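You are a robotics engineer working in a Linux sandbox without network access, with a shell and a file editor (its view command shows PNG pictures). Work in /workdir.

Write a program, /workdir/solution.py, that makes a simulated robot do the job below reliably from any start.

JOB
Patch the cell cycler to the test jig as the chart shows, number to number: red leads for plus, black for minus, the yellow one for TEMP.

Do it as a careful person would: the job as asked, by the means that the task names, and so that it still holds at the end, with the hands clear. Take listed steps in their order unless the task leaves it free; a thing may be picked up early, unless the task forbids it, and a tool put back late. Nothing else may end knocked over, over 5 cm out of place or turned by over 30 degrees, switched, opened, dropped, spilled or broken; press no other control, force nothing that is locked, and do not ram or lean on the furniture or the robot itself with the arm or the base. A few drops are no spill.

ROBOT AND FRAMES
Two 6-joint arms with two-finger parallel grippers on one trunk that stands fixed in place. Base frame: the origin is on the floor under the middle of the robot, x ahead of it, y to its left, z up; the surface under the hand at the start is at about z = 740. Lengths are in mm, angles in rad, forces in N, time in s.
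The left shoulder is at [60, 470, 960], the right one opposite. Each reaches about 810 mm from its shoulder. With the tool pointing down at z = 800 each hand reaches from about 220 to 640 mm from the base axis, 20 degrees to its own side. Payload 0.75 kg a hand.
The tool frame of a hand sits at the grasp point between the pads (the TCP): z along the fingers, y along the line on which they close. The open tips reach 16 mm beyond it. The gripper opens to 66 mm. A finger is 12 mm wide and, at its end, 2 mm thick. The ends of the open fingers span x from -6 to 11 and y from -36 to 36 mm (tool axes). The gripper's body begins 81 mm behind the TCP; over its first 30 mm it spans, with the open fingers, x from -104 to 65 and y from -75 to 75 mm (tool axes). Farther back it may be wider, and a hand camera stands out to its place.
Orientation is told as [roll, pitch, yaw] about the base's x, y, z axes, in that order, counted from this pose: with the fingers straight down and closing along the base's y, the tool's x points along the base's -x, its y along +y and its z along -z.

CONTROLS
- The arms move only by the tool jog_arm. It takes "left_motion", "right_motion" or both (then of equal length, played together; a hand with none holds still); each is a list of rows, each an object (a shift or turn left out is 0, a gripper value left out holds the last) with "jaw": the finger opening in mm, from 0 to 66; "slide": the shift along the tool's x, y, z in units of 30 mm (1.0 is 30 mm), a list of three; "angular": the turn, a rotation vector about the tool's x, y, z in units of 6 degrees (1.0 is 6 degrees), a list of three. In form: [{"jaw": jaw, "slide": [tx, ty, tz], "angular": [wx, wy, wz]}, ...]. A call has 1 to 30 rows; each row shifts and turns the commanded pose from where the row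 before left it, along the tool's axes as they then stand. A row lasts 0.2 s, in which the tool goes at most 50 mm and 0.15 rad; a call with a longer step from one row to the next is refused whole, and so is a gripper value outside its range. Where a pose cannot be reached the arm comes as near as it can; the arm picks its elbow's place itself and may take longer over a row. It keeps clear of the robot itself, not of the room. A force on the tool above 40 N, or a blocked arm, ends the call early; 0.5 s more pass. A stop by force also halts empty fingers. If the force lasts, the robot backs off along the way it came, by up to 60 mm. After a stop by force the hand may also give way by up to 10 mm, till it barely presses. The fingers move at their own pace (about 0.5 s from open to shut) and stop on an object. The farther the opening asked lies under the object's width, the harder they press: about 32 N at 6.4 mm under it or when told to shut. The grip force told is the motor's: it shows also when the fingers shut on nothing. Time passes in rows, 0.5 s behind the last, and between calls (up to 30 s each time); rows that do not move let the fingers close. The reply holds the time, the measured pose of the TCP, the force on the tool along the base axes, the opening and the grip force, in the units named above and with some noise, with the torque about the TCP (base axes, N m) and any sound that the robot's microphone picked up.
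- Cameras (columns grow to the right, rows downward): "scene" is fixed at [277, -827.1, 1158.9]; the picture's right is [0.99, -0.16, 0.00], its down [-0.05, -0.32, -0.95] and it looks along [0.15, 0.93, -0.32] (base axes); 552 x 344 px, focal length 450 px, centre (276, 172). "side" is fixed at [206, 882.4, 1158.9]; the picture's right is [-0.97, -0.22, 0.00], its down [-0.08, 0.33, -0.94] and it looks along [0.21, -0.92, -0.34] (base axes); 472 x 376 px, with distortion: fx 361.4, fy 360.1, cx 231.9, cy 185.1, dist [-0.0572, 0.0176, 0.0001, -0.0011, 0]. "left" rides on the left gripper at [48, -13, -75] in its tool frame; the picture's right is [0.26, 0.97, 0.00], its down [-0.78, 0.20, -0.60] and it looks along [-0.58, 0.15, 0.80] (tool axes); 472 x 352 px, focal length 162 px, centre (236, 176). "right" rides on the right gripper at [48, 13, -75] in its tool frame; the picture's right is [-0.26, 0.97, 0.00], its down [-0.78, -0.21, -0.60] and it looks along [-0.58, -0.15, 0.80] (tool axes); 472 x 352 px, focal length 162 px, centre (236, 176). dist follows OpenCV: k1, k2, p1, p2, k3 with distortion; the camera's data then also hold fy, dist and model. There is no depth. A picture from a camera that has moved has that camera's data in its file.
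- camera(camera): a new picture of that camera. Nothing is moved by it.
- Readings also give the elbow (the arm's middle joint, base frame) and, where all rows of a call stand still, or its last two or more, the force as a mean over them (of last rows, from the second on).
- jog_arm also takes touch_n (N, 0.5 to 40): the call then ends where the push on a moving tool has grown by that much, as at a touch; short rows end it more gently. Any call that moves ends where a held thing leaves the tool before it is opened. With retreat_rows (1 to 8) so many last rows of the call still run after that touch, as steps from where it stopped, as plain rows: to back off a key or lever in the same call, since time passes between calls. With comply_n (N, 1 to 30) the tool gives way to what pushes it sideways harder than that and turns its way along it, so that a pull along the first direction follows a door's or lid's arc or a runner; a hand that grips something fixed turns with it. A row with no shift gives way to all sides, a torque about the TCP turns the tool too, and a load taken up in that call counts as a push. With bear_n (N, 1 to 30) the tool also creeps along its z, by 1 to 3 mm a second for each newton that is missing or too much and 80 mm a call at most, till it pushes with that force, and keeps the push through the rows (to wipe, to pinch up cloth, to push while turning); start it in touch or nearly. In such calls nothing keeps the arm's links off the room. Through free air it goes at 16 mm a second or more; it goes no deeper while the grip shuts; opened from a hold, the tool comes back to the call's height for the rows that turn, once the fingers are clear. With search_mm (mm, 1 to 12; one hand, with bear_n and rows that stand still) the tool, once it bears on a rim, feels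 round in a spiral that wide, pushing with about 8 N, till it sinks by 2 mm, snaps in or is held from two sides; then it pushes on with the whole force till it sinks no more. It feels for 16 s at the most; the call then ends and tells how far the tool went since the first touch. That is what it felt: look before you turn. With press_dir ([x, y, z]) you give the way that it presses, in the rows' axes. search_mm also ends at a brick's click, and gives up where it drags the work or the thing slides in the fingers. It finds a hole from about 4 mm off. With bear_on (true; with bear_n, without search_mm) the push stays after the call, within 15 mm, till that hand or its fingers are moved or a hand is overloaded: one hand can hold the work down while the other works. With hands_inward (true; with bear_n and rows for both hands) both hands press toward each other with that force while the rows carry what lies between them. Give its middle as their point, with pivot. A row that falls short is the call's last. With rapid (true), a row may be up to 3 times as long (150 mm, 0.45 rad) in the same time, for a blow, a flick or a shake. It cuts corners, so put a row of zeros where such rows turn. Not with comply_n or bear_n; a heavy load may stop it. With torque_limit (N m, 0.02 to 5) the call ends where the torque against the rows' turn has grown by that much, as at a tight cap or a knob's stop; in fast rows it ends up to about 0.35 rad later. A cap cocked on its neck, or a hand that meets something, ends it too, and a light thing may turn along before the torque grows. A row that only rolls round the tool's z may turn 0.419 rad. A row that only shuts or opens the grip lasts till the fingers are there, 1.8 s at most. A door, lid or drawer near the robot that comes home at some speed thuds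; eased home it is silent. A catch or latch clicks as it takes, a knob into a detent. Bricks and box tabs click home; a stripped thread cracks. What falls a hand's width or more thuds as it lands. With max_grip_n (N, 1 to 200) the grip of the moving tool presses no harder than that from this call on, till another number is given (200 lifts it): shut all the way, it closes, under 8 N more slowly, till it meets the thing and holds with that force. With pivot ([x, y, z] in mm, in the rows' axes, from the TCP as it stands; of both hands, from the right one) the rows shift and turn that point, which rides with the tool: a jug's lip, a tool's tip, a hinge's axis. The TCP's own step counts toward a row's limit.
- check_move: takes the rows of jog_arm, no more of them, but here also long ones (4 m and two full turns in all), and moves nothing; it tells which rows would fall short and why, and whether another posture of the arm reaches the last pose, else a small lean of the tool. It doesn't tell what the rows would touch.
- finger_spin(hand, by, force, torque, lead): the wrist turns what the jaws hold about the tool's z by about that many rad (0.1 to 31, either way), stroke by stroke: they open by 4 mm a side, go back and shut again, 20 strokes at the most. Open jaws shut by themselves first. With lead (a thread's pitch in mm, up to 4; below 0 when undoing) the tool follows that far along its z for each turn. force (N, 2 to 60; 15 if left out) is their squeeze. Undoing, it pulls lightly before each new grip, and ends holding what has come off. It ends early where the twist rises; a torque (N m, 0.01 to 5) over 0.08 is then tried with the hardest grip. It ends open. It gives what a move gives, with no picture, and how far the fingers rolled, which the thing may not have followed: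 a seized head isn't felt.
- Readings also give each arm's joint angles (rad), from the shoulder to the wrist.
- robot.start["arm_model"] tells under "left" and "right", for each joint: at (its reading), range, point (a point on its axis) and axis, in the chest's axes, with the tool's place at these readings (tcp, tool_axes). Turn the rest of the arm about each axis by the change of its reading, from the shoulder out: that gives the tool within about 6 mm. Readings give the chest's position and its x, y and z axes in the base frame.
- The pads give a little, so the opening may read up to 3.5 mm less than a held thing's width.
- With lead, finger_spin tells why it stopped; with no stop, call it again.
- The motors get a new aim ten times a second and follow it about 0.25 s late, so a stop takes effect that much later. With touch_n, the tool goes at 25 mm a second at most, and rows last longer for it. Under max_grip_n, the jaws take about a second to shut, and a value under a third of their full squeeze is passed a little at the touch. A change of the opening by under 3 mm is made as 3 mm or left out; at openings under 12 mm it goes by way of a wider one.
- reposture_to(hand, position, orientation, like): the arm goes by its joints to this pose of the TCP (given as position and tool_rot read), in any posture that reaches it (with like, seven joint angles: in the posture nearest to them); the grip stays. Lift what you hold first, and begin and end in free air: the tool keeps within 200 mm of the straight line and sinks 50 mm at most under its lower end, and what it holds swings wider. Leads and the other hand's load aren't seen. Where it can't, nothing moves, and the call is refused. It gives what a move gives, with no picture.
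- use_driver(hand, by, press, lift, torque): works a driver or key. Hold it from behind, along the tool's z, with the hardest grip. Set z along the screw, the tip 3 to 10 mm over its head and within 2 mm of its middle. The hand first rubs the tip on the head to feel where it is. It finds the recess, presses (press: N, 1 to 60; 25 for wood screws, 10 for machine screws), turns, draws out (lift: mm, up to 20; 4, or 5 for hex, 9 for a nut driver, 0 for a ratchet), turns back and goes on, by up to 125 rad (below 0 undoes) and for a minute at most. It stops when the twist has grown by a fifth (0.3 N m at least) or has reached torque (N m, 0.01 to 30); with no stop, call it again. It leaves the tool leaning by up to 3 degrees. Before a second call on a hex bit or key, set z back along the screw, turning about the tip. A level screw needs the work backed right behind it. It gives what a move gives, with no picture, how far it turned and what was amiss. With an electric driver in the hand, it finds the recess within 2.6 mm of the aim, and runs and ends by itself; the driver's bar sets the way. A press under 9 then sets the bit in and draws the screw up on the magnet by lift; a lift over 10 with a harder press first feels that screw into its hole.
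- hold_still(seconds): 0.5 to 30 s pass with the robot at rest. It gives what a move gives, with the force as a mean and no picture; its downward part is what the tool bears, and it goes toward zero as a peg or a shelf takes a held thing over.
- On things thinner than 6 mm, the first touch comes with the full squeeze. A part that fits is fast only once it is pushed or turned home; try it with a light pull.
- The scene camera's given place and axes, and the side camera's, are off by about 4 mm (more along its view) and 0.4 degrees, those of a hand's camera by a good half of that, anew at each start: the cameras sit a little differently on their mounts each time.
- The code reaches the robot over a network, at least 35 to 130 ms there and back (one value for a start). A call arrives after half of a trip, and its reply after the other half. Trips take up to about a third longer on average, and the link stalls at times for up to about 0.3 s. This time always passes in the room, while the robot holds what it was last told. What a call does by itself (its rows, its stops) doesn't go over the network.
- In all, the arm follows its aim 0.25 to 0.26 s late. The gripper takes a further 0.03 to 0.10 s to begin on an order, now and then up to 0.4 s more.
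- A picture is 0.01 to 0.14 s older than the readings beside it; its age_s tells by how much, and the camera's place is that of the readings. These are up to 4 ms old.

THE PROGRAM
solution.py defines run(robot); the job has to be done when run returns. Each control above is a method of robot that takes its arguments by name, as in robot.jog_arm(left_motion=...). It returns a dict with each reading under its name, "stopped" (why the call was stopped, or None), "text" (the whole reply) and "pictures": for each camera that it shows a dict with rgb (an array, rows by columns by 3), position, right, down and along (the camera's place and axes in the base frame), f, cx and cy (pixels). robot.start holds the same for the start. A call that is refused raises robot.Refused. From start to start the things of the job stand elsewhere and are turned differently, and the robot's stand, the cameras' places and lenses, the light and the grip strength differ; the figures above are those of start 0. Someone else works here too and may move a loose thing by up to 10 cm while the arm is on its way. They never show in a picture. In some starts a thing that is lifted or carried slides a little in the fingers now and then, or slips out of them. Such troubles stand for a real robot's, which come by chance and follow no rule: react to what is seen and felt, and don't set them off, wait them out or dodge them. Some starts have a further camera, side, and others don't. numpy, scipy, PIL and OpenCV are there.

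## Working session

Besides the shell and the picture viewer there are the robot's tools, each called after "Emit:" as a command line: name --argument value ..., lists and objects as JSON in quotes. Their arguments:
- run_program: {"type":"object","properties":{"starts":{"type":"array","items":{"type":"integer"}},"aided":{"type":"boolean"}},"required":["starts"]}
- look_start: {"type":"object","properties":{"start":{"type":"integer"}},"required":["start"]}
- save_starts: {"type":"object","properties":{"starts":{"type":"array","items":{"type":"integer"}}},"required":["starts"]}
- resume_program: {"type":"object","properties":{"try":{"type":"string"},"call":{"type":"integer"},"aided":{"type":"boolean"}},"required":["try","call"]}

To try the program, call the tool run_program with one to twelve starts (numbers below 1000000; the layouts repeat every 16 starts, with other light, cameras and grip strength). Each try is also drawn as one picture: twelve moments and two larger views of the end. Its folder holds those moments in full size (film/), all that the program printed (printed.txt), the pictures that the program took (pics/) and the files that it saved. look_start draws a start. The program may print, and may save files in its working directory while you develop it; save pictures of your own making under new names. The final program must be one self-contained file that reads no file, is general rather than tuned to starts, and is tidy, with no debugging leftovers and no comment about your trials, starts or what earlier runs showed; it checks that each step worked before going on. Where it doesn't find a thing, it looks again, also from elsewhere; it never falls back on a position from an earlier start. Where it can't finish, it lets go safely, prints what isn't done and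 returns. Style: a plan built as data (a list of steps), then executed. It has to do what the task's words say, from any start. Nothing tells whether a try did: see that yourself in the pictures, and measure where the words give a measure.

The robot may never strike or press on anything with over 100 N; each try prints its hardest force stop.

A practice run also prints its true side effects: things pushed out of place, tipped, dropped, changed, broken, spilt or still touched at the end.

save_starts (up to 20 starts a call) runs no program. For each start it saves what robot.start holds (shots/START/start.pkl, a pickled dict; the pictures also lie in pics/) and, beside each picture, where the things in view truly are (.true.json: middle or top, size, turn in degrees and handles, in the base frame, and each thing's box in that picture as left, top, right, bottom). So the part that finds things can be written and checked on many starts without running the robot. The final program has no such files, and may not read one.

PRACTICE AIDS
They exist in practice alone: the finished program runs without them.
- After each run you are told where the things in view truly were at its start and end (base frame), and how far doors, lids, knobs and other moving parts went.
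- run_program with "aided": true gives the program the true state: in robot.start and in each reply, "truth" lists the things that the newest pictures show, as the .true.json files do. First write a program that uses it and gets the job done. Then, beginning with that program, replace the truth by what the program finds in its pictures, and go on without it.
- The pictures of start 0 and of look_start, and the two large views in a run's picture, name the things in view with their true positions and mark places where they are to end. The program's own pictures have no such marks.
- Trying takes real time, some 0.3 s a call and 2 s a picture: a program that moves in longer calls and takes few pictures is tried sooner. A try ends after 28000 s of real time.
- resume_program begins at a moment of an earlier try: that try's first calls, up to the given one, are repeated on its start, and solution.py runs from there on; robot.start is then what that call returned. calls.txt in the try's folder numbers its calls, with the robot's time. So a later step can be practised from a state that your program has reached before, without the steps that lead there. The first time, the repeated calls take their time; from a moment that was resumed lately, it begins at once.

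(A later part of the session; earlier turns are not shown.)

View /workdir/v/m.png

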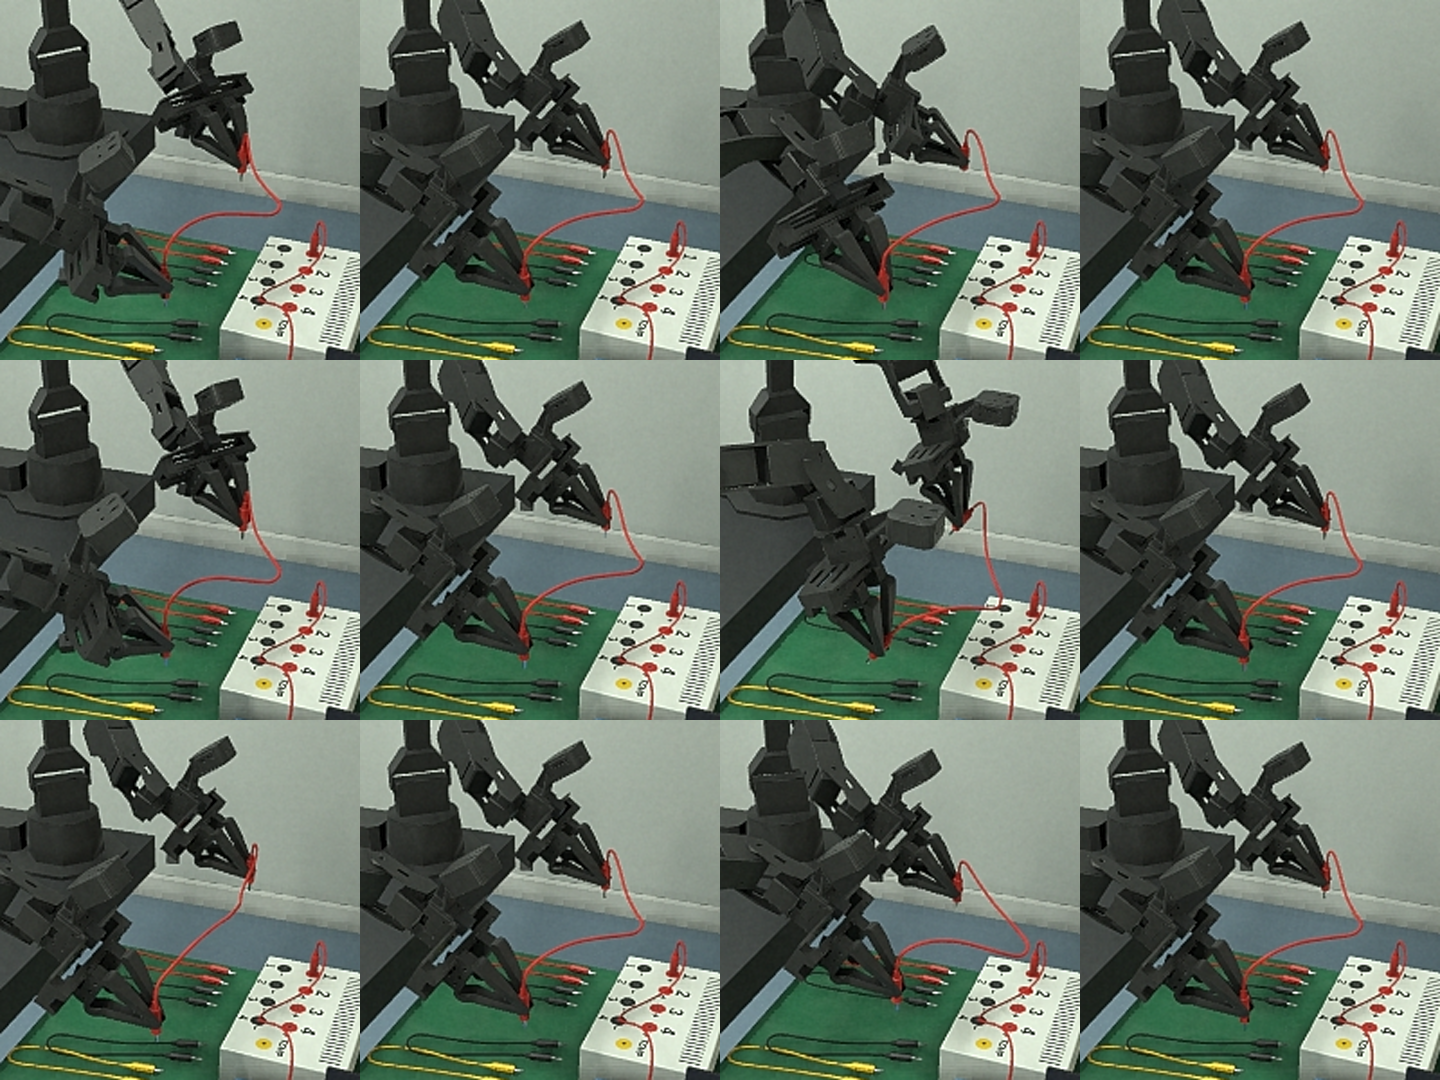

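```bash
cd /workdir && ls && wc -l src/*.py *.py && cat src/10_geom.py src/20_world.py
```

```text
dbg.py
dev.py
e1.py
e2.py
ed.py
kin.py
last.sh
lib.py
mk.sh
mont.py
old
ortho.py
pics
r1.py
runs
seeks.py
shots
show.py
solution.py
src
start0
t1.py
t2.py
t3.py
t4.py
t5.py
v
   126 src/10_geom.py
   224 src/20_world.py
   155 src/30_plugs.py
   189 src/40_arms.py
   210 src/50_job.py
    23 dbg.py
    73 dev.py
    15 e1.py
    90 e2.py
     5 ed.py
    41 kin.py
   904 lib.py
    13 mont.py
    24 ortho.py
    18 r1.py
    10 seeks.py
    24 show.py
   994 solution.py
    19 t1.py
    21 t2.py
     8 t3.py
     4 t4.py
    16 t5.py
  3206 total
from contextlib import suppress

import numpy as np
import cv2
from scipy.spatial.transform import Rotation

# ---------------------------------------------------------------- geometry

HANDS = ('left', 'right')
X, Y, Z = np.eye(3)
TOOL_DOWN = np.diag([-1., 1., -1.])
TOOL_IN_WRIST = np.array([[0., 0, 1], [0, 1, 0], [-1, 0, 0]])
UPPER_ARM = np.array([60., 0, 300])
FOREARM, HAND_LENGTH = 300., 199.7
SIDE = {'left': -1, 'right': 1}
deg = np.radians


def turn(vector):
    return cv2.Rodrigues(np.asarray(vector, float))[0]


def turn_vector(R):
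    return Rotation.from_matrix(R).as_rotvec()


def unit(v):
    return v / (np.linalg.norm(v, axis=-1, keepdims=True) + 1e-12)


def norm(v):
    return np.linalg.norm(v, axis=-1)


def wrap(angle):
    return (angle + np.pi) % (2 * np.pi) - np.pi


def heading(yaw):
    return np.array([np.cos(yaw), np.sin(yaw), 0.])


class Chain:
    """Kinematics of one arm, with six joint angles from the shoulder out."""

    def __init__(self, hand, start):
        model = start['arm_model'][hand]
        self.sign = SIDE[hand]
        self.shoulder = np.round(start['chest position']) + model['point'][1]
        self.low, self.high = np.delete(model['range'], 2, axis=0).T

    def pose(self, q):
        R = turn(self.sign * q[0] * Z) @ turn(q[1] * Y)
        p = self.shoulder + R @ UPPER_ARM
        R = R @ turn((q[2] - np.pi / 2) * Y)
        p = p + FOREARM * R[:, 0]
        R = R @ turn(self.sign * q[3] * X) @ turn(q[4] * Y) @ turn(self.sign * q[5] * X)
        return p + HAND_LENGTH * R[:, 0], R @ TOOL_IN_WRIST

    def joints(self, p, R, near=None):
        """Angles for a pose, the wrist bent as in `near`; out of reach the elbow is straight."""
        w = p - HAND_LENGTH * R[:, 2] - self.shoulder
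        upper, crank = norm(UPPER_ARM), np.arctan2(UPPER_ARM[0], UPPER_ARM[2])
        bend = np.arccos(np.clip((w @ w - upper ** 2 - FOREARM ** 2) / (2 * upper * FOREARM), -1, 1))
        swing = np.arctan2(w[1], w[0])
        lean = (np.arctan2(norm(w[:2]), w[2])
                - np.arctan2(FOREARM * np.sin(bend), upper + FOREARM * np.cos(bend)))
        M = (turn(swing * Z) @ turn((lean + bend - np.pi / 2) * Y)).T @ R @ TOOL_IN_WRIST.T
        q = np.array([self.sign * swing, lean - crank, bend + crank,
                      self.sign * np.arctan2(M[1, 0], -M[2, 0]), np.arccos(np.clip(M[0, 0], -1, 1)),
                      self.sign * np.arctan2(M[0, 1], M[0, 2])])
        other = np.r_[q[:3], wrap(q[3] + np.pi), -q[4], wrap(q[5] + np.pi)]
        return other if near is not None and norm(other - near) < norm(q - near) else q

    def jacobian(self, q, point=np.zeros(3)):
        """Shift of a tool-frame point (rows 0-2) and turn of the tool (rows 3-5) per joint."""
        p, R = self.pose(q)
        moved = [self.pose(q + step) for step in 1e-5 * np.eye(6)]
        return np.array([np.r_[a + B @ point - p - R @ point, turn_vector(B @ R.T)] for a, B in moved]).T / 1e-5


class View:
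    """A picture and the pose of the camera that took it; pixel centres are whole numbers."""

    def __init__(self, picture, pose=None):
        self.picture = picture
        self.rgb = np.asarray(picture['rgb'], np.float32)
        self.focal = np.array([picture['f'], picture.get('fy', picture['f'])])
        self.centre = np.array([picture['cx'], picture['cy']]) - .5
        self.dist = picture.get('dist')
        self.p, self.R = pose or (np.array(picture['position'], float),
                                  np.array([picture[k] for k in ('right', 'down', 'along')], float).T)

    def depth(self, points):
        return (points - self.p) @ self.R[:, 2]

    def pixel(self, points):
        c = (points - self.p) @ self.R
        xy = c[..., :2] / np.maximum(c[..., 2:], 1.)
        if self.dist is not None:
            k1, k2, p1, p2, k3 = self.dist
            x, y = xy[..., 0], xy[..., 1]
            r = x * x + y * y
            gain = 1 + k1 * r + k2 * r ** 2 + k3 * r ** 3
            xy = np.stack([x * gain + 2 * p1 * x * y + p2 * (r + 2 * x * x),
                           y * gain + p1 * (r + 2 * y * y) + 2 * p2 * x * y], -1)
        return xy * self.focal + self.centre

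    def ray(self, uv):
        xy = (np.asarray(uv, float) - self.centre) / self.focal
        return unit(np.concatenate([xy, np.ones_like(xy[..., :1])], -1) @ self.R.T)

    def on_level(self, uv, z):
        ray = self.ray(uv)
        return self.p + ray * (z - self.p[2]) / ray[..., 2:]


def sample(image, uv):
    """Bilinear values of an image at pixels of any shape; NaN outside."""
    count = uv[..., 0].size
    grid = np.zeros((count // 512 + 1, 512, 2), np.float32)
    grid.reshape(-1, 2)[:count] = np.clip(uv, -9, 9999).reshape(-1, 2)
    values = cv2.remap(image, grid, None, cv2.INTER_LINEAR, borderValue=(np.nan,) * 4)
    return values.reshape(-1, *image.shape[2:])[:count].reshape(uv.shape[:-1] + image.shape[2:])


# ---------------------------------------------------------------- boxes and calibration

TABLE = 740.
BOXES = ('cycler', 'jig')
BOX_TOP = {'cycler': TABLE + 67.5, 'jig': TABLE + 42.5}
BOX_OUTLINE = {'cycler': ((-51, -142), (109, 98)), 'jig': ((-51, -142), (169, 98))}
SOCKETS = {f'{n}{pole}': (x, 115. - 46 * n) for pole, x in (('+', 21.), ('-', -21.)) for n in (1, 2, 3, 4)}
SOCKETS['TEMP'] = (-1., -115.)
SOCKET_RADIUS = 10.35
COLOUR = {name: {'+': 'red', '-': 'black'}.get(name[-1], 'yellow') for name in SOCKETS}
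ALL_SOCKETS = [(box, name) for box in BOXES for name in SOCKETS]
RING = np.array([heading(a) for a in np.arange(32) * np.pi / 16])


def round_spots(rgb):
    """Colour and pixel of every red, yellow or dark elliptic spot."""
    r, g, b = np.moveaxis(rgb, -1, 0)
    value = rgb.max(-1)
    masks = {'red': (r > 1.35 * g) & (r > 1.2 * b) & (r > 60) & (g < 1.5 * b + 10),
             'yellow': (r > 1.3 * b) & (g > 1.2 * b) & (r > .9 * g) & (r > 80) & (r < 1.6 * g),
             'black': value < .62 * cv2.morphologyEx(value, cv2.MORPH_CLOSE, np.ones((31, 31)))}
    spots = []
    for colour, mask in masks.items():
        outlines, tree = cv2.findContours(mask.astype(np.uint8), cv2.RETR_CCOMP, cv2.CHAIN_APPROX_NONE)
        for k, outline in enumerate(outlines):
            if tree[0][k][3] < 0 and len(outline) >= 16:
                centre, axes, _ = cv2.fitEllipse(outline)
                if min(axes) > max(5, .4 * max(axes)) and abs(
                        cv2.contourArea(outline) / (np.pi / 4 * axes[0] * axes[1]) - 1) < .08:
                    spots.append((colour, np.array(centre)))
    return spots


def socket_edges(view, centres, reach):
    """Points on the sockets' rims: socket, place on the rim, pixel and outward normal."""
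    rim = view.pixel(centres[:, None] + SOCKET_RADIUS * RING)
    spoke = rim - view.pixel(centres)[:, None]
    tangent = np.roll(rim, -1, 1) - np.roll(rim, 1, 1)
    normal = unit(tangent[..., ::-1] * [1, -1])
    normal *= np.sign((spoke * normal).sum(-1, keepdims=True))
    steps = np.arange(-reach - 1, reach + 1.01, .25)
    blue = sample(view.rgb[..., 2], rim[:, :, None] + steps[:, None] * normal[:, :, None])
    valid = np.isfinite(blue).all(-1) & ((view.depth(centres) > 30) & (norm(spoke).min(1) > 2.2))[:, None]
    blue = np.nan_to_num(blue)
    rise, steps = blue[..., 6:] - blue[..., :-6], steps[3:-3]
    peak, top = rise.argmax(-1), rise.max(-1)
    valid &= (top > 18) & (peak > 1) & (peak < len(steps) - 2)
    weight = np.maximum(rise - .5 * top[..., None], 0) * (abs(steps - steps[peak][..., None]) < 1.6)
    shift = weight @ steps / (weight.sum(-1) + 1e-9)
    socket, place = np.nonzero(valid)
    return socket, place, (rim + shift[..., None] * normal)[valid], normal[valid]


class World:
    """Kalman estimate of both boxes' places and of each arm's joint and camera errors."""

    ARM_SPREAD = np.r_[.02, .02, .02, .06, .06, .08,        # joint offsets
                       .002, .003, .003, .008, .008, .01,   # joint play, new after every long move
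                       3., 3., 3.,                          # offset of the position reading
                       1.6, 1.6, 2.2, .005, .005, .005]     # camera mount
    BOX_SPREAD = np.array([60., 60., .3])

    def __init__(self, start):
        self.chain = {hand: Chain(hand, start) for hand in HANDS}
        self.mount = {}
        for hand in HANDS:
            tool = Rotation.from_euler('xyz', start[hand + '_tool_rot']).as_matrix() @ TOOL_DOWN
            self.mount[hand] = (np.array([47.65, 12.65 * SIDE[hand], -75.]),
                                turn(turn_vector(tool.T @ View(start['pictures'][hand]).R)))
        self.part = {'cycler': np.arange(3), 'jig': np.arange(3, 6),
                     'left': np.arange(6, 27), 'right': np.arange(27, 48)}
        self.state = np.zeros(48)
        self.cov = np.diag(np.r_[self.BOX_SPREAD, self.BOX_SPREAD, self.ARM_SPREAD, self.ARM_SPREAD] ** 2)
        self.found = set()

    def tool(self, hand, q, state=None):
        """True pose of the tool at read joint angles."""
        e = (self.state if state is None else state)[self.part[hand]]
        p, R = self.chain[hand].pose(q + e[:6] + e[6:12])
        return p + e[12:15], R

    def joints(self, hand, p, R, near=None):
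        """Joint readings at which the tool truly has this pose."""
        e = self.state[self.part[hand]]
        return self.chain[hand].joints(p - e[12:15], R, near) - e[:6] - e[6:12]

    def camera_in_tool(self, hand, state=None):
        e = (self.state if state is None else state)[self.part[hand]]
        return self.mount[hand][0] + e[15:18], turn(e[18:]) @ self.mount[hand][1]

    def camera(self, hand, q, state=None):
        p, R = self.tool(hand, q, state)
        offset, axes = self.camera_in_tool(hand, state)
        return p + R @ offset, R @ axes

    def box(self, box, state=None):
        x, y, yaw = (self.state if state is None else state)[self.part[box]]
        return np.array([x, y, BOX_TOP[box]]), turn(yaw * Z)

    def socket(self, box, name):
        p, R = self.box(box)
        return p + R[:, :2] @ SOCKETS[name]

    def sockets(self, state=None):
        local = np.array(list(SOCKETS.values()))
        return np.concatenate([p + local @ R[:, :2].T for p, R in (self.box(b, state) for b in BOXES)])

    def loosen(self, hand, travel):
        """The joints' play is known the less the farther they have moved."""
        play = self.part[hand][6:12]
        keep = np.exp(-travel / .25)
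        self.state[play] *= keep
        self.cov[play] *= keep
        self.cov[:, play] *= keep
        self.cov[play, play] += (1 - keep ** 2) * self.ARM_SPREAD[6:12] ** 2

    def solve(self, hand, misfit, state=None, rounds=4):
        """Robust iterated Kalman step for residuals given in standard deviations."""
        used = np.r_[np.arange(6), self.part[hand]]
        state = (self.state if state is None else state).copy()
        prior = np.linalg.inv(self.cov)
        for _ in range(rounds):
            r = misfit(state)
            J = np.zeros((len(r), len(state)))
            for k in used:
                nudged = state.copy()
                nudged[k] += 1e-5
                J[:, k] = (misfit(nudged) - r) / 1e-5
            step = np.zeros(len(state))
            for width in (20., 8., 4., 2., 1., 1., 1.):
                weight = 1 / (1 + ((r + J @ step) / width) ** 2) ** 2
                information = prior + J.T * weight @ J
                step = -np.linalg.solve(information, prior @ (state - self.state) + J.T * weight @ r)
            state += step
        return state, np.linalg.inv(information)

    def find_boxes(self, hand, q, view):
        """Match the socket pattern to the round spots of a picture; returns the boxes seen."""
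        spots = round_spots(view.rgb)
        if len(spots) < 5:
            return []
        uv = np.array([s[1] for s in spots])
        pattern = np.array([complex(*xy) for xy in SOCKETS.values()])
        alike = np.array([[COLOUR[name] == s[0] for s in spots] for name in SOCKETS])
        index, pixels, seen = [], [], []
        for b, box in enumerate(BOXES):
            places = view.on_level(uv, BOX_TOP[box])
            around = np.nan_to_num(sample(view.rgb, view.pixel(places[:, None] + 14 * RING)))
            r, g, bl = np.median(around, axis=1).T
            fits = alike & (view.ray(uv)[:, 2] < -.2) & ((bl > 1.3 * r) == (box == 'jig')) & (g < 1.25 * bl)
            w = places[:, 0] + 1j * places[:, 1]
            pairs, best = np.argwhere(fits), (0,)
            for i, m in pairs:
                for j, n in pairs[pairs[:, 0] > i]:
                    spin = (w[n] - w[m]) / (pattern[j] - pattern[i])
                    if abs(abs(spin) - 1) < .2 and spin.real > 0:
                        origin = w[m] - spin * pattern[i]
                        gap = np.where(fits, abs((origin + spin * pattern)[:, None] - w), 99)
                        score = np.maximum(0, 1 - (gap.min(1) / 9) ** 2).sum()
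                        if score > best[0]:
                            best = (score, origin, spin, gap)
            if best[0] < 4.5:
                continue
            _, origin, spin, gap = best
            hit = np.flatnonzero(gap.min(1) < 9)
            if 8 not in hit and len(set(hit % 4)) < 4:
                continue
            part, place = self.part[box], np.array([origin.real, origin.imag, np.angle(spin)])
            if box not in self.found:
                self.state[part] = place
                self.cov[part], self.cov[:, part] = 0, 0
                self.cov[part, part] = self.BOX_SPREAD ** 2
                self.found.add(box)
            seen.append(box)
            index += list(9 * b + hit)
            pixels += list(uv[gap.argmin(1)[hit]])

        def misfit(state, spread):
            view.p, view.R = self.camera(hand, q, state)
            return (view.pixel(self.sockets(state)[index]) - pixels).ravel() / spread

        if seen:
            rough, _ = self.solve(hand, lambda s: misfit(s, 6.))
            self.state, self.cov = self.solve(hand, lambda s: misfit(s, 1.5), rough)
            view.p, view.R = self.camera(hand, q)
        return seen

    def best_shift(self, view):
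        """The shift of the camera, by up to a centimetre, that lays the sockets best on the picture."""
        centres = self.sockets()
        centres = centres[(view.depth(centres) > 30) & np.isfinite(sample(view.rgb[..., 2], view.pixel(centres)))]
        centres = centres[np.argsort(norm(centres - view.p))[:6]]
        shifts = np.mgrid[-10:11:2., -10:11:2., -8:9:1.].reshape(3, -1).T
        inner, outer = (sample(view.rgb[..., 2], view.pixel(centres[:, None] + radius * RING[::2] - shifts[:, None, None]))
                        for radius in (SOCKET_RADIUS - 2.5, SOCKET_RADIUS + 2.5))
        rise = np.nan_to_num(np.clip((outer - inner) / (outer + 20) * 3, -1, 1)).mean(-1)
        return shifts[((np.maximum(rise, 0) ** 2).sum(1) - norm(shifts) / 60).argmax()]

    def track(self, hand, q, view):
        """Refine the estimate on the sockets' rims; returns the share of each rim that fits."""
        self.cov[np.arange(6), np.arange(6)] += np.tile([.1, .1, .0005], 2) ** 2
        shown, state, cov = np.zeros(len(ALL_SOCKETS)), self.state, self.cov
        view.p = view.p + self.best_shift(view)
        for reach in (3.5, 2.):
            socket, place, uv, normal = socket_edges(view, self.sockets(state), reach)
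            if len(socket) < 25:
                shown[:] = 0
                break

            def misfit(s):
                view.p, view.R = self.camera(hand, q, s)
                rim = self.sockets(s)[socket] + SOCKET_RADIUS * RING[place]
                return ((view.pixel(rim) - uv) * normal).sum(1) / .9

            state, cov = self.solve(hand, misfit, state, rounds=2)
            shown = np.bincount(socket[abs(misfit(state)) < .8], minlength=len(shown)) / len(RING)
        if (shown > .55).sum() >= 2 or shown.max() > .7:
            self.state, self.cov = state, cov
        else:
            shown[:] = 0
        view.p, view.R = self.camera(hand, q)
        return dict(zip(ALL_SOCKETS, shown))
```

```bash
cd /workdir && cat src/30_plugs.py
```

```text
# ---------------------------------------------------------------- seeing plugs

PIN_TIP, BODY_FRONT, PLUG_END = 26., 12., -26.   # along a plug, from its middle
PLUG_RADIUS = 6.2
SEEN = .58                                       # least score of a match that counts

# A finger as two convex pieces: tool x, distance outward from the pad, tool z.
FINGER = [np.array(piece, float) for piece in (
    [(8, 0, 16), (-4, 0, 16), (8, 2.5, 16), (-4, 2.5, 16), (19, 5.5, -38), (19, 22, -38),
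     (-29, 8, -57), (-29, 28, -57), (12, 8, -60), (12, 28, -60)],
    [(19, 5.5, -38), (19, 24, -38), (26, 6, -47), (26, 28, -47), (27, 7, -56), (27, 30, -56),
     (20, 8, -80), (20, 30, -80), (-29, 8, -57), (-29, 28, -57), (-29, 8, -100), (-29, 30, -100)])]

# Stretches of a plug's outline: along, across, and the outward direction in the same terms.
OUTLINE = np.array(
    [[(s, side * PLUG_RADIUS, 0, side) for s in along]
     for along in ((-16, -12, -8, -4), (1, 4, 7, 10)) for side in (-1, 1)]
    + [[(s, side * r, 0, side) for s, r in ((-20, 4.2), (-22, 3.7), (-24, 3.2), (-27.5, 2.1))] for side in (-1, 1)]
    + [[(BODY_FRONT, side * r, 1, 0) for r in (3., 3.6, 4.2, 4.8)] for side in (-1, 1)]
    + [[(s, side * 2., 0, side) for s in (17, 19, 21)] + [(PIN_TIP - .1, side * .5, 1, 0)] for side in (-1, 1)])
PIN = slice(8, 10)
SCATTER = np.random.default_rng(0).uniform(-1, 1, (240, 5)) * (np.arange(240) > 0)[:, None]


def ramp(value, low, high):
    return np.clip((value - low) / (high - low), 0, 1)


def colour_maps(rgb):
    """For each lead colour, how much every pixel looks like it (0 to 1)."""
    r, g, b = np.moveaxis(cv2.GaussianBlur(rgb, (0, 0), .6) + 6, -1, 0)
    hue = (g - b) / np.maximum(r - b, 1)
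    return {'red': ramp(r / g, 1.15, 1.6) * ramp(r / b, 1.1, 1.4) * ramp(hue, .5, .3),
            'yellow': ramp(g / b, 1.2, 1.55) * ramp(r / g, .8, .95) * ramp(hue, .35, .55),
            'black': (ramp(g / r, 1.75, 1.35) * ramp(r / g, 1.6, 1.25) * ramp(b / r, 1.9, 1.5)
                      * ramp(g / b, 1.5, 1.25) * ramp(g, 140, 95))}


def finger_mask(picture, camera, opening):
    """Pixels that the hand's own fingers cover."""
    view = View(picture, camera)
    mask = np.zeros(view.rgb.shape[:2], np.uint8)
    for side in (-1, 1):
        for piece in FINGER:
            corners = view.pixel((piece + opening / 2 * Y) * [1, side, 1])
            cv2.fillConvexPoly(mask, cv2.convexHull(np.round(corners).astype(np.int32)), 1)
    return mask > 0


class Plug:
    """A plug's colour, its middle, the direction of its pin and how well it was seen."""

    def __init__(self, colour, centre, axis, score=0.):
        self.colour, self.centre, self.axis, self.score = colour, centre, axis, score

    def at(self, along):
        return self.centre + along * self.axis

    def seen_from(self, p, R):
        return Plug(self.colour, R.T @ (self.centre - p), R.T @ self.axis, self.score)

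    @property
    def yaw(self):
        return np.arctan2(self.axis[1], self.axis[0])


class HandView(View):
    """A hand camera's picture, prepared for matching plugs; the fingers are left out."""

    def __init__(self, picture, pose, camera, opening):
        super().__init__(picture, pose)
        hidden = np.where(finger_mask(picture, camera, opening), np.nan, 0).astype(np.float32)
        self.shade = np.log(cv2.GaussianBlur(self.rgb, (0, 0), .5) + 15) + hidden[..., None]
        self.like = {colour: like + hidden for colour, like in colour_maps(self.rgb).items()}

    def evidence(self, colour, centres, axes, gap):
        """Per pose and point of the outline: how clearly the picture shows that edge (0 to 1)."""
        across = unit(np.cross(axes, centres - self.p))
        lip = np.cross(axes, across) * np.sign(((centres - self.p) * axes).sum(1) + BODY_FRONT)[:, None]
        frame = np.stack([axes, across, lip], 1)
        s, t, ds, dt = OUTLINE.reshape(-1, 4).T
        bulge = np.sqrt(PLUG_RADIUS ** 2 - t * t) * (s == BODY_FRONT)

        def values(image, outward):
            points = centres[:, None] + np.c_[s + outward * ds, t + outward * dt, bulge] @ frame
            return sample(image, self.pixel(points).reshape(-1, *OUTLINE.shape[:2], 2))

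        contrast = norm(values(self.shade, gap) - values(self.shade, -gap))
        like = values(self.like[colour], -2.2)
        beyond = np.nan_to_num(values(self.like[colour], 2.6))
        like = like * (1 - .5 * beyond)
        like[:, PIN] = 1 - .7 * like[:, PIN]
        return like * np.tanh(contrast / .3) * (1 + .2 * contrast)

    def match(self, colour, centres, axes, gap=1.8):
        """How well plugs at these poses fit the picture; about 1 for a clear one."""
        parts = np.nan_to_num(self.evidence(colour, centres, axes, gap), nan=.25).mean(-1)
        return np.exp(np.log(parts + .05).mean(-1)) - .05

    def refine(self, plug, shifts, leans=()):
        """The best fitting pose within the given shifts of the middle and changes of the axis."""
        shifts, leans = np.array(shifts), np.reshape(leans, (-1, 3))
        centre, axis = plug.centre, plug.axis
        for scale, gap in ((1, 1.8), (.6, 1.5), (.35, 1.1), (.2, .8), (.1, .7)):
            centres = centre + scale * SCATTER[:, :len(shifts)] @ shifts
            axes = unit(axis + scale * SCATTER[:, 5 - len(leans):] @ leans)
            best = np.argsort(-self.match(plug.colour, centres, axes, gap))[:5]
            centre, axis = centres[best].mean(0), unit(axes[best].mean(0))
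        return Plug(plug.colour, centre, axis, self.match(plug.colour, centre[None], axis[None])[0])

    def lying_plugs(self, colour, level, inside):
        """Plugs of one colour on a level surface, at places for which inside() holds."""
        size = self.focal[0] / max(self.p[2] - level, 60)
        solid = cv2.blur(np.nan_to_num(self.like[colour]), (int(6 * size) | 1,) * 2) > .6
        stride = max(1, int(2.4 * size))
        seeds = np.argwhere(solid[::stride, ::stride])[:, ::-1] * stride
        seeds = self.on_level(seeds[self.ray(seeds)[:, 2] < -.55], level + PLUG_RADIUS)
        seeds = seeds[inside(seeds)]
        around = sample(self.shade, self.pixel(seeds[:, None] + 10 * RING))
        apart = np.nan_to_num(norm(around - sample(self.shade, self.pixel(seeds))[:, None]), nan=1) > .2
        along = np.nan_to_num(sample(self.like[colour], self.pixel(seeds[:, None] + 9 * RING))) > .4
        seed, way = np.nonzero(np.roll(apart, 8, 1) & np.roll(apart, -8, 1) & along & np.roll(along, 16, 1))
        centres, axes, plugs = seeds[seed], RING[way], []
        score = self.match(colour, centres, axes) if len(seed) else np.zeros(1)
        while score.max() > .45:
            k = score.argmax()
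            ways = [self.refine(Plug(colour, centres[k] + shift * axes[k], way * axes[k]),
                                [2.5 * X, 2.5 * Y], .12 * np.cross(Z, axes[k])) for way, shift in ((1, 0), (-1, -8))]
            plugs.append(max(ways, key=lambda plug: plug.score + .3 * self.shine(plug)))
            offset = centres - centres[k]
            score[(abs(offset @ axes[k]) < 28) & (norm(np.cross(offset, axes[k])) < 8)] = 0
        return [plug for plug in plugs if plug.score > SEEN]

    def shine(self, plug):
        """How much whiter the pin is than the body."""
        pin, body = (sample(self.shade, self.pixel(plug.at(np.c_[along]))).min(1).mean()
                     for along in ([16, 19, 22], [-9, -3, 3]))
        return np.nan_to_num(pin - body)

    def hanging_plug(self, colour, near, width, height):
        """The plug that hangs pin down within a given distance of a place."""
        ahead = unit(near - self.p)
        side = unit(np.cross(Z, ahead))
        grid = np.mgrid[-width:width:2., -height:height:2.].reshape(2, -1).T
        seeds = near + grid @ [side, Z]
        body = sample(self.like[colour], self.pixel(seeds[:, None] + np.c_[[-6, 0, 6, 12]] * Z))
        beside = sample(self.shade, self.pixel(seeds[:, None] + np.c_[[-11, 11]] * side))
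        apart = np.nan_to_num(norm(beside - sample(self.shade, self.pixel(seeds))[:, None]), nan=.3).min(1)
        seeds = seeds[np.argsort(-np.nan_to_num(body).mean(1) * np.minimum(apart, .4))[:500]]
        stretch = 1 + np.arange(-width, width + 1, 7)[:, None, None] / norm(near - self.p)
        centres = (self.p + stretch * (seeds - self.p)).reshape(-1, 3)
        best = centres[self.match(colour, centres, np.tile(-Z, (len(centres), 1))).argmax()]
        return self.refine(Plug(colour, best, -Z), [7 * unit(best - self.p), 1.5 * side, 1.5 * Z], .07 * side)
```

```bash
cd /workdir && cat src/40_arms.py
```

```text
# ---------------------------------------------------------------- moving the arms

TILT = deg(33)                                               # of a held plug against the tool's x
STIFFNESS = 1000. * np.array([350, 200, 600, 100, 150, 40])  # N mm per rad, for each joint
STILL = np.array([.4, .4, .6, 4, 2, 4]) / 1000               # joint steps too small to be worth taking


class Mishap(Exception):
    """Something did not work; the step goes on from whatever the hands then hold."""


def picking(yaw, tilt=TILT):
    """Tool axes to take a lying plug; the camera is on the pin's side and looks down."""
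    return turn(yaw * Z) @ turn(-tilt * Y) @ turn(np.pi * Z) @ TOOL_DOWN


def plugging(yaw):
    """Tool axes to hold a plug pin down; the camera is underneath and looks ahead."""
    return turn(yaw * Z) @ turn((TILT - np.pi / 2) * Y) @ TOOL_DOWN


class Arm:
    """One arm: its readings, the joint angles it aims at, and the plug it holds (tool frame)."""

    def __init__(self, robot, world, hand):
        self.robot, self.world, self.hand = robot, world, hand
        self.chain, self.inward = world.chain[hand], SIDE[hand]
        self.other = self.plug = self.q = None
        self.firm = False
        self.read(robot.start)
        self.aim = self.q

    def read(self, reply):
        p, angles, joints, self.force, self.torque, self.opening = (
            np.array(reply[f'{self.hand}_{key}'])
            for key in ('position', 'tool_rot', 'joint angles', 'force', 'wrist_torque', 'grip_width'))
        q = self.chain.joints(p, Rotation.from_euler('xyz', angles).as_matrix() @ TOOL_DOWN, np.delete(joints, 2))
        if self.q is not None:
            self.world.loosen(self.hand, abs(q - self.q).max())
        self.q = q

    @property
    def pose(self):
        return self.world.tool(self.hand, self.q)

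    @property
    def tip(self):
        p, R = self.pose
        return p + R @ self.plug.at(PIN_TIP)

    def look(self, find=False):
        picture = self.robot.camera(camera=self.hand)['pictures'][self.hand]
        view = HandView(picture, self.world.camera(self.hand, self.q),
                        self.world.camera_in_tool(self.hand), self.opening)
        view.boxes = self.world.find_boxes(self.hand, self.q, view) if find else []
        view.rims = self.world.track(self.hand, self.q, view)
        return view

    def reaches(self, p, R):
        q = self.world.joints(self.hand, p, R)
        return q[2] > .45 and (q > self.chain.low + .05).all() and (q < self.chain.high - .05).all()

    def lag(self, q):
        """Reading minus aim of each joint, after it rose (row 0) or fell (row 1)."""
        reach = norm((self.chain.pose(q)[0] - self.chain.shoulder)[:2])
        sag = [np.interp(reach, (350, 550, 680), values) for values in ((-1, 2.5, 8), (28, 41, 58))]
        return np.array([[-3, sag[0], -3, -5, -8, -6], [4, sag[1], 15, 7, 6, 7]]) / 1000

    def aims(self, path):
        """Aims that lead the joints along a path in spite of their friction."""
        q, lag, aims = self.q, self.q - self.aim, []
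        for goal in path:
            moves = abs(goal - q) > STILL
            q, lag = np.where(moves, goal, q), np.where(moves, np.where(goal > q, *self.lag(goal)), lag)
            aims.append(q - lag)
        return aims

    def line(self, p, R, count):
        p0, R0 = self.pose
        spin, path = turn_vector(R0.T @ R), [self.q]
        for u in eased(count):
            path.append(self.world.joints(self.hand, p0 + u * (p - p0), R0 @ turn(u * spin), path[-1]))
        return path[1:]

    def rows(self, aims):
        (p, R), rows = self.chain.pose(self.aim), []
        for to, axes in map(self.chain.pose, aims):
            spin = turn_vector(R.T @ axes)
            count = 1 + int(max(norm(to - p) / 48, norm(spin) / .145))
            rows += [{'slide': ((R @ turn(spin * k / count)).T @ (to - p) / count / 30).tolist(),
                      'angular': (spin / count / deg(6)).tolist()} for k in range(count)]
            p, R = to, axes
        return rows

    def note(self, reply, seeking=False):
        """Take in a reply; a lost plug or a stop that was not asked for is a mishap."""
        both = self, self.other
        for arm in both:
            arm.read(reply)
        if seeking or reply['stopped'] or 'out of reach' in reply['text']:
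            for arm in both:
                arm.relax()
        lost = [arm for arm in both if arm.plug and arm.opening < 1]
        for arm in lost:
            arm.plug = None
        if lost:
            raise Mishap('a plug slipped from the fingers')
        if reply['stopped'] and not seeking:
            raise Mishap(reply['stopped'])
        return reply

    def relax(self):
        """Set a known aim at which the arm rests where it is, after the robot has changed it."""
        self.aim = self.q
        with suppress(self.robot.Refused):
            self.read(self.reposture(self.q - self.lag(self.q).mean(0)))

    def reposture(self, aim):
        p, R = self.chain.pose(aim)
        reply = self.robot.reposture_to(
            hand=self.hand, position=p.tolist(), like=np.insert(aim, 2, 0).tolist(),
            orientation=Rotation.from_matrix(R @ TOOL_DOWN).as_euler('xyz').tolist())
        self.aim = aim
        return reply

    def travel(self, p, R):
        """Go by the joints, through free air."""
        q = self.world.joints(self.hand, np.asarray(p, float), R)
        if min(q[4], self.q[4]) < .25:
            with suppress(self.robot.Refused):
                return self.note(self.reposture(self.aims([q])[0]))
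        steps = eased(3 + int(8 * abs(q - self.q).max() + norm(p - self.pose[0]) / 50))
        return jog({self: self.aims([self.q + u * (q - self.q) for u in steps])})

    def move(self, p, R=None, **options):
        return move({self: (np.asarray(p, float), self.pose[1] if R is None else R)}, **options)

    def jaw(self, opening):
        if opening:
            self.plug = None
        jog({self: [self.aim]}, opening)

    def bear(self, p, R, force):
        """Go to a pose close by while bearing down with this force."""
        goal = self.world.joints(self.hand, p, R, self.q)
        rising = ramp(goal - self.q, -2 * STILL, 2 * STILL)
        rising[1] = 1
        rose, fell = self.lag(goal)
        aim = goal - fell - rising * (rose - fell) - force * self.chain.jacobian(goal, 10 * Z)[2] / STIFFNESS
        return jog({self: [self.aim + u * (aim - self.aim) for u in (.5, .85, 1)]})

    def press(self, force):
        """Set the motors' torques so that the fingertips bear straight down with this force."""
        torques = self.chain.jacobian(self.q).T @ np.r_[self.force - force * Z, 1000 * self.torque]
        return jog({self: [self.aim + u * torques / STIFFNESS for u in (.6, 1)]})

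    def seek(self, force, radius, lean):
        """Feel round for the hole under the pin, leaning toward the shoulder as the soft arm drifts away."""
        p, R = self.pose
        way = unit(-Z - lean * unit((p - self.chain.shoulder) * [1, 1, 0]))
        return self.note(self.robot.jog_arm(**{self.hand + '_motion': [{}] * 3}, bear_n=force, search_mm=radius,
                                            press_dir=(way @ R).tolist()), seeking=True)


def eased(count):
    u = np.arange(1, count + 1) / count
    return u * u * (3 - 2 * u)


def jog(aims, jaw=None):
    """Play each given arm's aims, all at the same time."""
    rows = {arm.hand + '_motion': arm.rows(path) for arm, path in aims.items()}
    count = max(map(len, rows.values()))
    grip = {} if jaw is None else {'jaw': jaw}
    rows = {key: [{**row, **grip} for row in some + [{}] * (count - len(some))] for key, some in rows.items()}
    for arm, path in aims.items():
        arm.aim = path[-1]
    for first in range(0, count, 30):
        reply = arm.note(arm.robot.jog_arm(**{key: some[first:first + 30] for key, some in rows.items()}))
    return reply


def move(goals, step=25, jaw=None):
    """Take each given arm along a straight line to its pose."""
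    count = 3 + int(max(max(1.5 * norm(p - arm.pose[0]) / step, 11 * norm(turn_vector(arm.pose[1].T @ R)))
                        for arm, (p, R) in goals.items()))
    return jog({arm: arm.aims(arm.line(p, R, count)) for arm, (p, R) in goals.items()}, jaw)
```

```bash
cd /workdir && cat src/50_job.py
```

```text
# ---------------------------------------------------------------- the job

HELD_AXIS = np.array([np.cos(TILT), 0, np.sin(TILT)])
HELD_DEPTH = np.cross(HELD_AXIS, Y)
HELD_CENTRE = 11 * HELD_AXIS + 8 * HELD_DEPTH
HANDOVER = np.array([360., 40., 835.])
LOOKOUTS = [('left', 335, 200), ('right', 335, -110), ('left', 260, 130), ('right', 260, -170)]


class Job:
    def __init__(self, robot):
        self.robot, self.world = robot, World(robot.start)
        self.arms = {hand: Arm(robot, self.world, hand) for hand in HANDS}
        left, right = self.arms.values()
        left.other, right.other = right, left
        self.box = dict(zip((left, right), BOXES))
        self.seated = set()

    def park(self, arm):
        arm.travel([330, 40 - 290 * arm.inward, 930], plugging(0))

    def survey(self):
        for arm in self.arms.values():
            arm.note(arm.reposture(arm.q))
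            arm.move([330, -300 * arm.inward, 1000])
        for arm, y in zip(self.arms.values(), (170, -100)):
            s = -arm.inward
            arm.travel([490, y - s * 50, 920], picking(-.2 * s))
            arm.look(True)
            arm.move([470, y + s * 40, 880], picking(.5 * s, TILT - .15))
            arm.look(True)
            arm.move([480, y - s * 110, 880], picking(-.4 * s))
            arm.look(True)
            self.park(arm)

    def free(self, points):
        ok = (points[:, 0] > 190) & (points[:, 1] < 360)
        for box in BOXES:
            p, R = self.world.box(box)
            local = ((points - p) @ R)[:, :2]
            ok &= ~((local > BOX_OUTLINE[box][0]) & (local < BOX_OUTLINE[box][1])).all(1)
        return ok

    def take_lead(self, name):
        colour = COLOUR[name]
        if any(arm.plug for arm in self.arms.values()):
            return
        for hand, x, y in LOOKOUTS:
            arm = self.arms[hand]
            arm.travel([x, y, 880], picking(0))
            arm.jaw(66)
            plugs = [p for p in arm.look().lying_plugs(colour, TABLE, self.free)
                     if (p.centre[1] - 20) * arm.inward < 40 and arm.reaches(p.centre, picking(p.yaw))]
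            if plugs:
                return self.pick(arm, max(plugs, key=lambda p: p.score - .001 * abs(p.centre[1] - 40)))
            self.park(arm)
        raise Mishap(f'no {colour} lead found')

    def pick(self, arm, plug):
        for height, radius in ((55, 25), (15, 8)):
            arm.move(plug.at(-11) + (9.4 + height) * Z, picking(plug.yaw), jaw=23)
            found = arm.look().lying_plugs(plug.colour, TABLE, lambda p: norm(p - plug.centre) < radius)
            if not found:
                raise Mishap('the plug is not where it was seen')
            plug = min(found, key=lambda p: norm(p.centre - plug.centre))
        for height in (3, .5, -2, -4.5, -7):
            arm.move(plug.at(-11) + (9.4 + height) * Z, picking(plug.yaw))
            if arm.force[2] > 6:
                break
        print('  down', height, arm.pose[0], arm.force)
        arm.press(-2)
        self.grip(arm, plug)
        arm.plug.centre += (8.5 - arm.plug.centre @ HELD_DEPTH) * HELD_DEPTH
        p = arm.pose[0]
        arm.move(p + 120 * Z)
        arm.move([400, .6 * p[1] + .4 * (40 - 80 * arm.inward), 1170], picking(.3 * arm.inward))

    def grip(self, arm, plug):
        held = plug.seen_from(*arm.pose)
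        arm.jaw(0)
        if not 8.5 < arm.opening < 13:
            arm.jaw(25)
            raise Mishap('the fingers missed the plug')
        held.centre[1], held.axis = 0, unit(held.axis * [1, 0, 1])
        arm.plug, arm.firm = held, True

    def check_grip(self, arm):
        view = arm.look()
        view.p, view.R = self.world.camera_in_tool(arm.hand)
        arm.plug = view.refine(arm.plug, [4 * arm.plug.axis, 3 * Y], .03 * Y)
        if arm.opening < 8.5 or arm.plug.score < .4 or not 5.5 < arm.plug.centre @ HELD_AXIS < 18:
            arm.firm = False
            raise Mishap('a plug has shifted in the fingers')
        return view

    def aloft(self, arm):
        return HANDOVER + [-10, -35 * arm.inward, 330], plugging(.5 * arm.inward)

    def take_other_end(self, name):
        holder = next(arm for arm in self.arms.values() if arm.plug)
        taker = holder.other
        if taker.plug:
            return
        holder.travel(*self.aloft(holder))
        yaw = .4 * taker.inward
        R = plugging(yaw)
        taker.move(HANDOVER - 80 * heading(yaw) + 50 * Z, R, jaw=66)
        plug = taker.look().hanging_plug(COLOUR[name], HANDOVER, 70, 30)
        for back, width in ((30, 14), (0, 7), (0, 7)):
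            if plug.score < SEEN:
                raise Mishap('the hanging plug is not in sight')
            taker.move(plug.centre - R @ HELD_CENTRE - back * heading(yaw), R, jaw=44, step=15)
            plug = taker.look().hanging_plug(COLOUR[name], plug.centre, width, 7)
        self.grip(taker, plug)
        taker.plug.centre -= 1.5 * HELD_DEPTH

    def regrip(self, name):
        for arm in self.arms.values():
            if not arm.firm:
                self.abreast()
                move({arm.other: self.aloft(arm.other),
                      arm: (HANDOVER + [0, -10 * arm.inward, 45], plugging(.4 * arm.inward))})
                arm.jaw(66)
                self.take_other_end(name)

    def abreast(self):
        move({arm: (np.array([400, 40 - 130 * arm.inward, 900]), plugging(.3 * arm.inward))
              for arm in self.arms.values()})

    def over(self, arm, name, offset):
        socket = self.world.socket(self.box[arm], name)
        x, y, _ = socket - arm.chain.shoulder
        R = plugging(np.arctan2(y, x) - .4 * arm.inward)
        return socket + offset - R @ arm.plug.at(PIN_TIP), R

    def carry(self, name):
        left, right = self.arms.values()
        beyond = (45, 10) if COLOUR[name] == 'red' else (14, 14)
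        for a, b in (([-110, 0, 60], [-130, 0, 85]), ([-28, 0, 40], [-28, 0, 60]), ([-28, 0, 15], [-28, 0, 15])):
            move({left: self.over(left, name, a), right: self.over(right, name, b)})
        for arm in left, right:
            self.check_grip(arm)
        for a, b in (([-24, 0, 6], [-24, 0, 8]), ([beyond[0], 0, 6], [beyond[1], 0, 8]), ([0, 0, 12], [0, 0, 12])):
            move({left: self.over(left, name, a), right: self.over(right, name, b)}, step=12)
            print('  way', [(arm.tip - self.world.socket(self.box[arm], name)).round(1).tolist() for arm in (left, right)])

    def seat(self, arm, name):
        box, bias = self.box[arm], np.zeros(3)
        self.check_grip(arm)
        for attempt in range(4):
            if attempt:
                arm.move(*self.over(arm, name, 12 * Z - bias))
            arm.move(*self.over(arm, name, 4 * Z - bias), step=8)
            view = arm.look()
            miss = (arm.tip - self.world.socket(box, name)) * [1, 1, 0]
            print('  hover', arm.hand, arm.tip - self.world.socket(box, name), view.rims[box, name])
            if norm(miss) < 1.4 + .3 * attempt:
                break
            bias += .6 * miss
        arm.firm = False
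        for force, radius in ((22, 5), (27, 2)):
            snapped = arm.seek(force, radius)
            at = arm.tip - self.world.socket(box, name)
            print('  seek', arm.hand, snapped, at)
            if snapped:
                arm.firm = True
                self.seated.add((box, name))
                return
            if not -13 < at[2] < -3:
                break
        raise Mishap(f'the plug did not go into {name} of the {box}')

    def plug_in(self, name):
        for arm in self.arms.values():
            self.seat(arm, name)

    def let_go(self, name):
        for arm in self.arms.values():
            arm.plug = None
        jog({arm: [arm.aim] for arm in self.arms.values()}, 26)
        move({arm: (arm.pose[0] - 50 * arm.pose[1][:, 2], arm.pose[1]) for arm in self.arms.values()})
        move({arm: (np.array([330, 40 - 290 * arm.inward, 930]), plugging(0)) for arm in self.arms.values()})

    def pull_out(self, arm, name):
        box = self.box[arm]
        for force in (12, 17, 21, 24, 27, 30):
            arm.press(-force)
            print('  pull', force, arm.tip - self.world.socket(box, name), arm.force)
            if arm.tip[2] > BOX_TOP[box]:
                return self.seated.discard((box, name))
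        raise Mishap('the plug does not come out')

    def recover(self, name):
        for arm in self.arms.values():
            if not arm.plug:
                arm.jaw(26)
                p, R = arm.pose
                arm.move(p - 70 * R[:, 2])
                self.park(arm)
        holders = [arm for arm in self.arms.values() if arm.plug]
        for arm in holders:
            at = arm.tip - self.world.socket(self.box[arm], name)
            if norm(at[:2]) < 10 and at[2] < -2:
                self.pull_out(arm, name)
        if holders:
            move({arm: (np.maximum(arm.pose[0], [0, -999, 920]), arm.pose[1]) for arm in holders})
        if len(holders) == 2:
            self.abreast()
```

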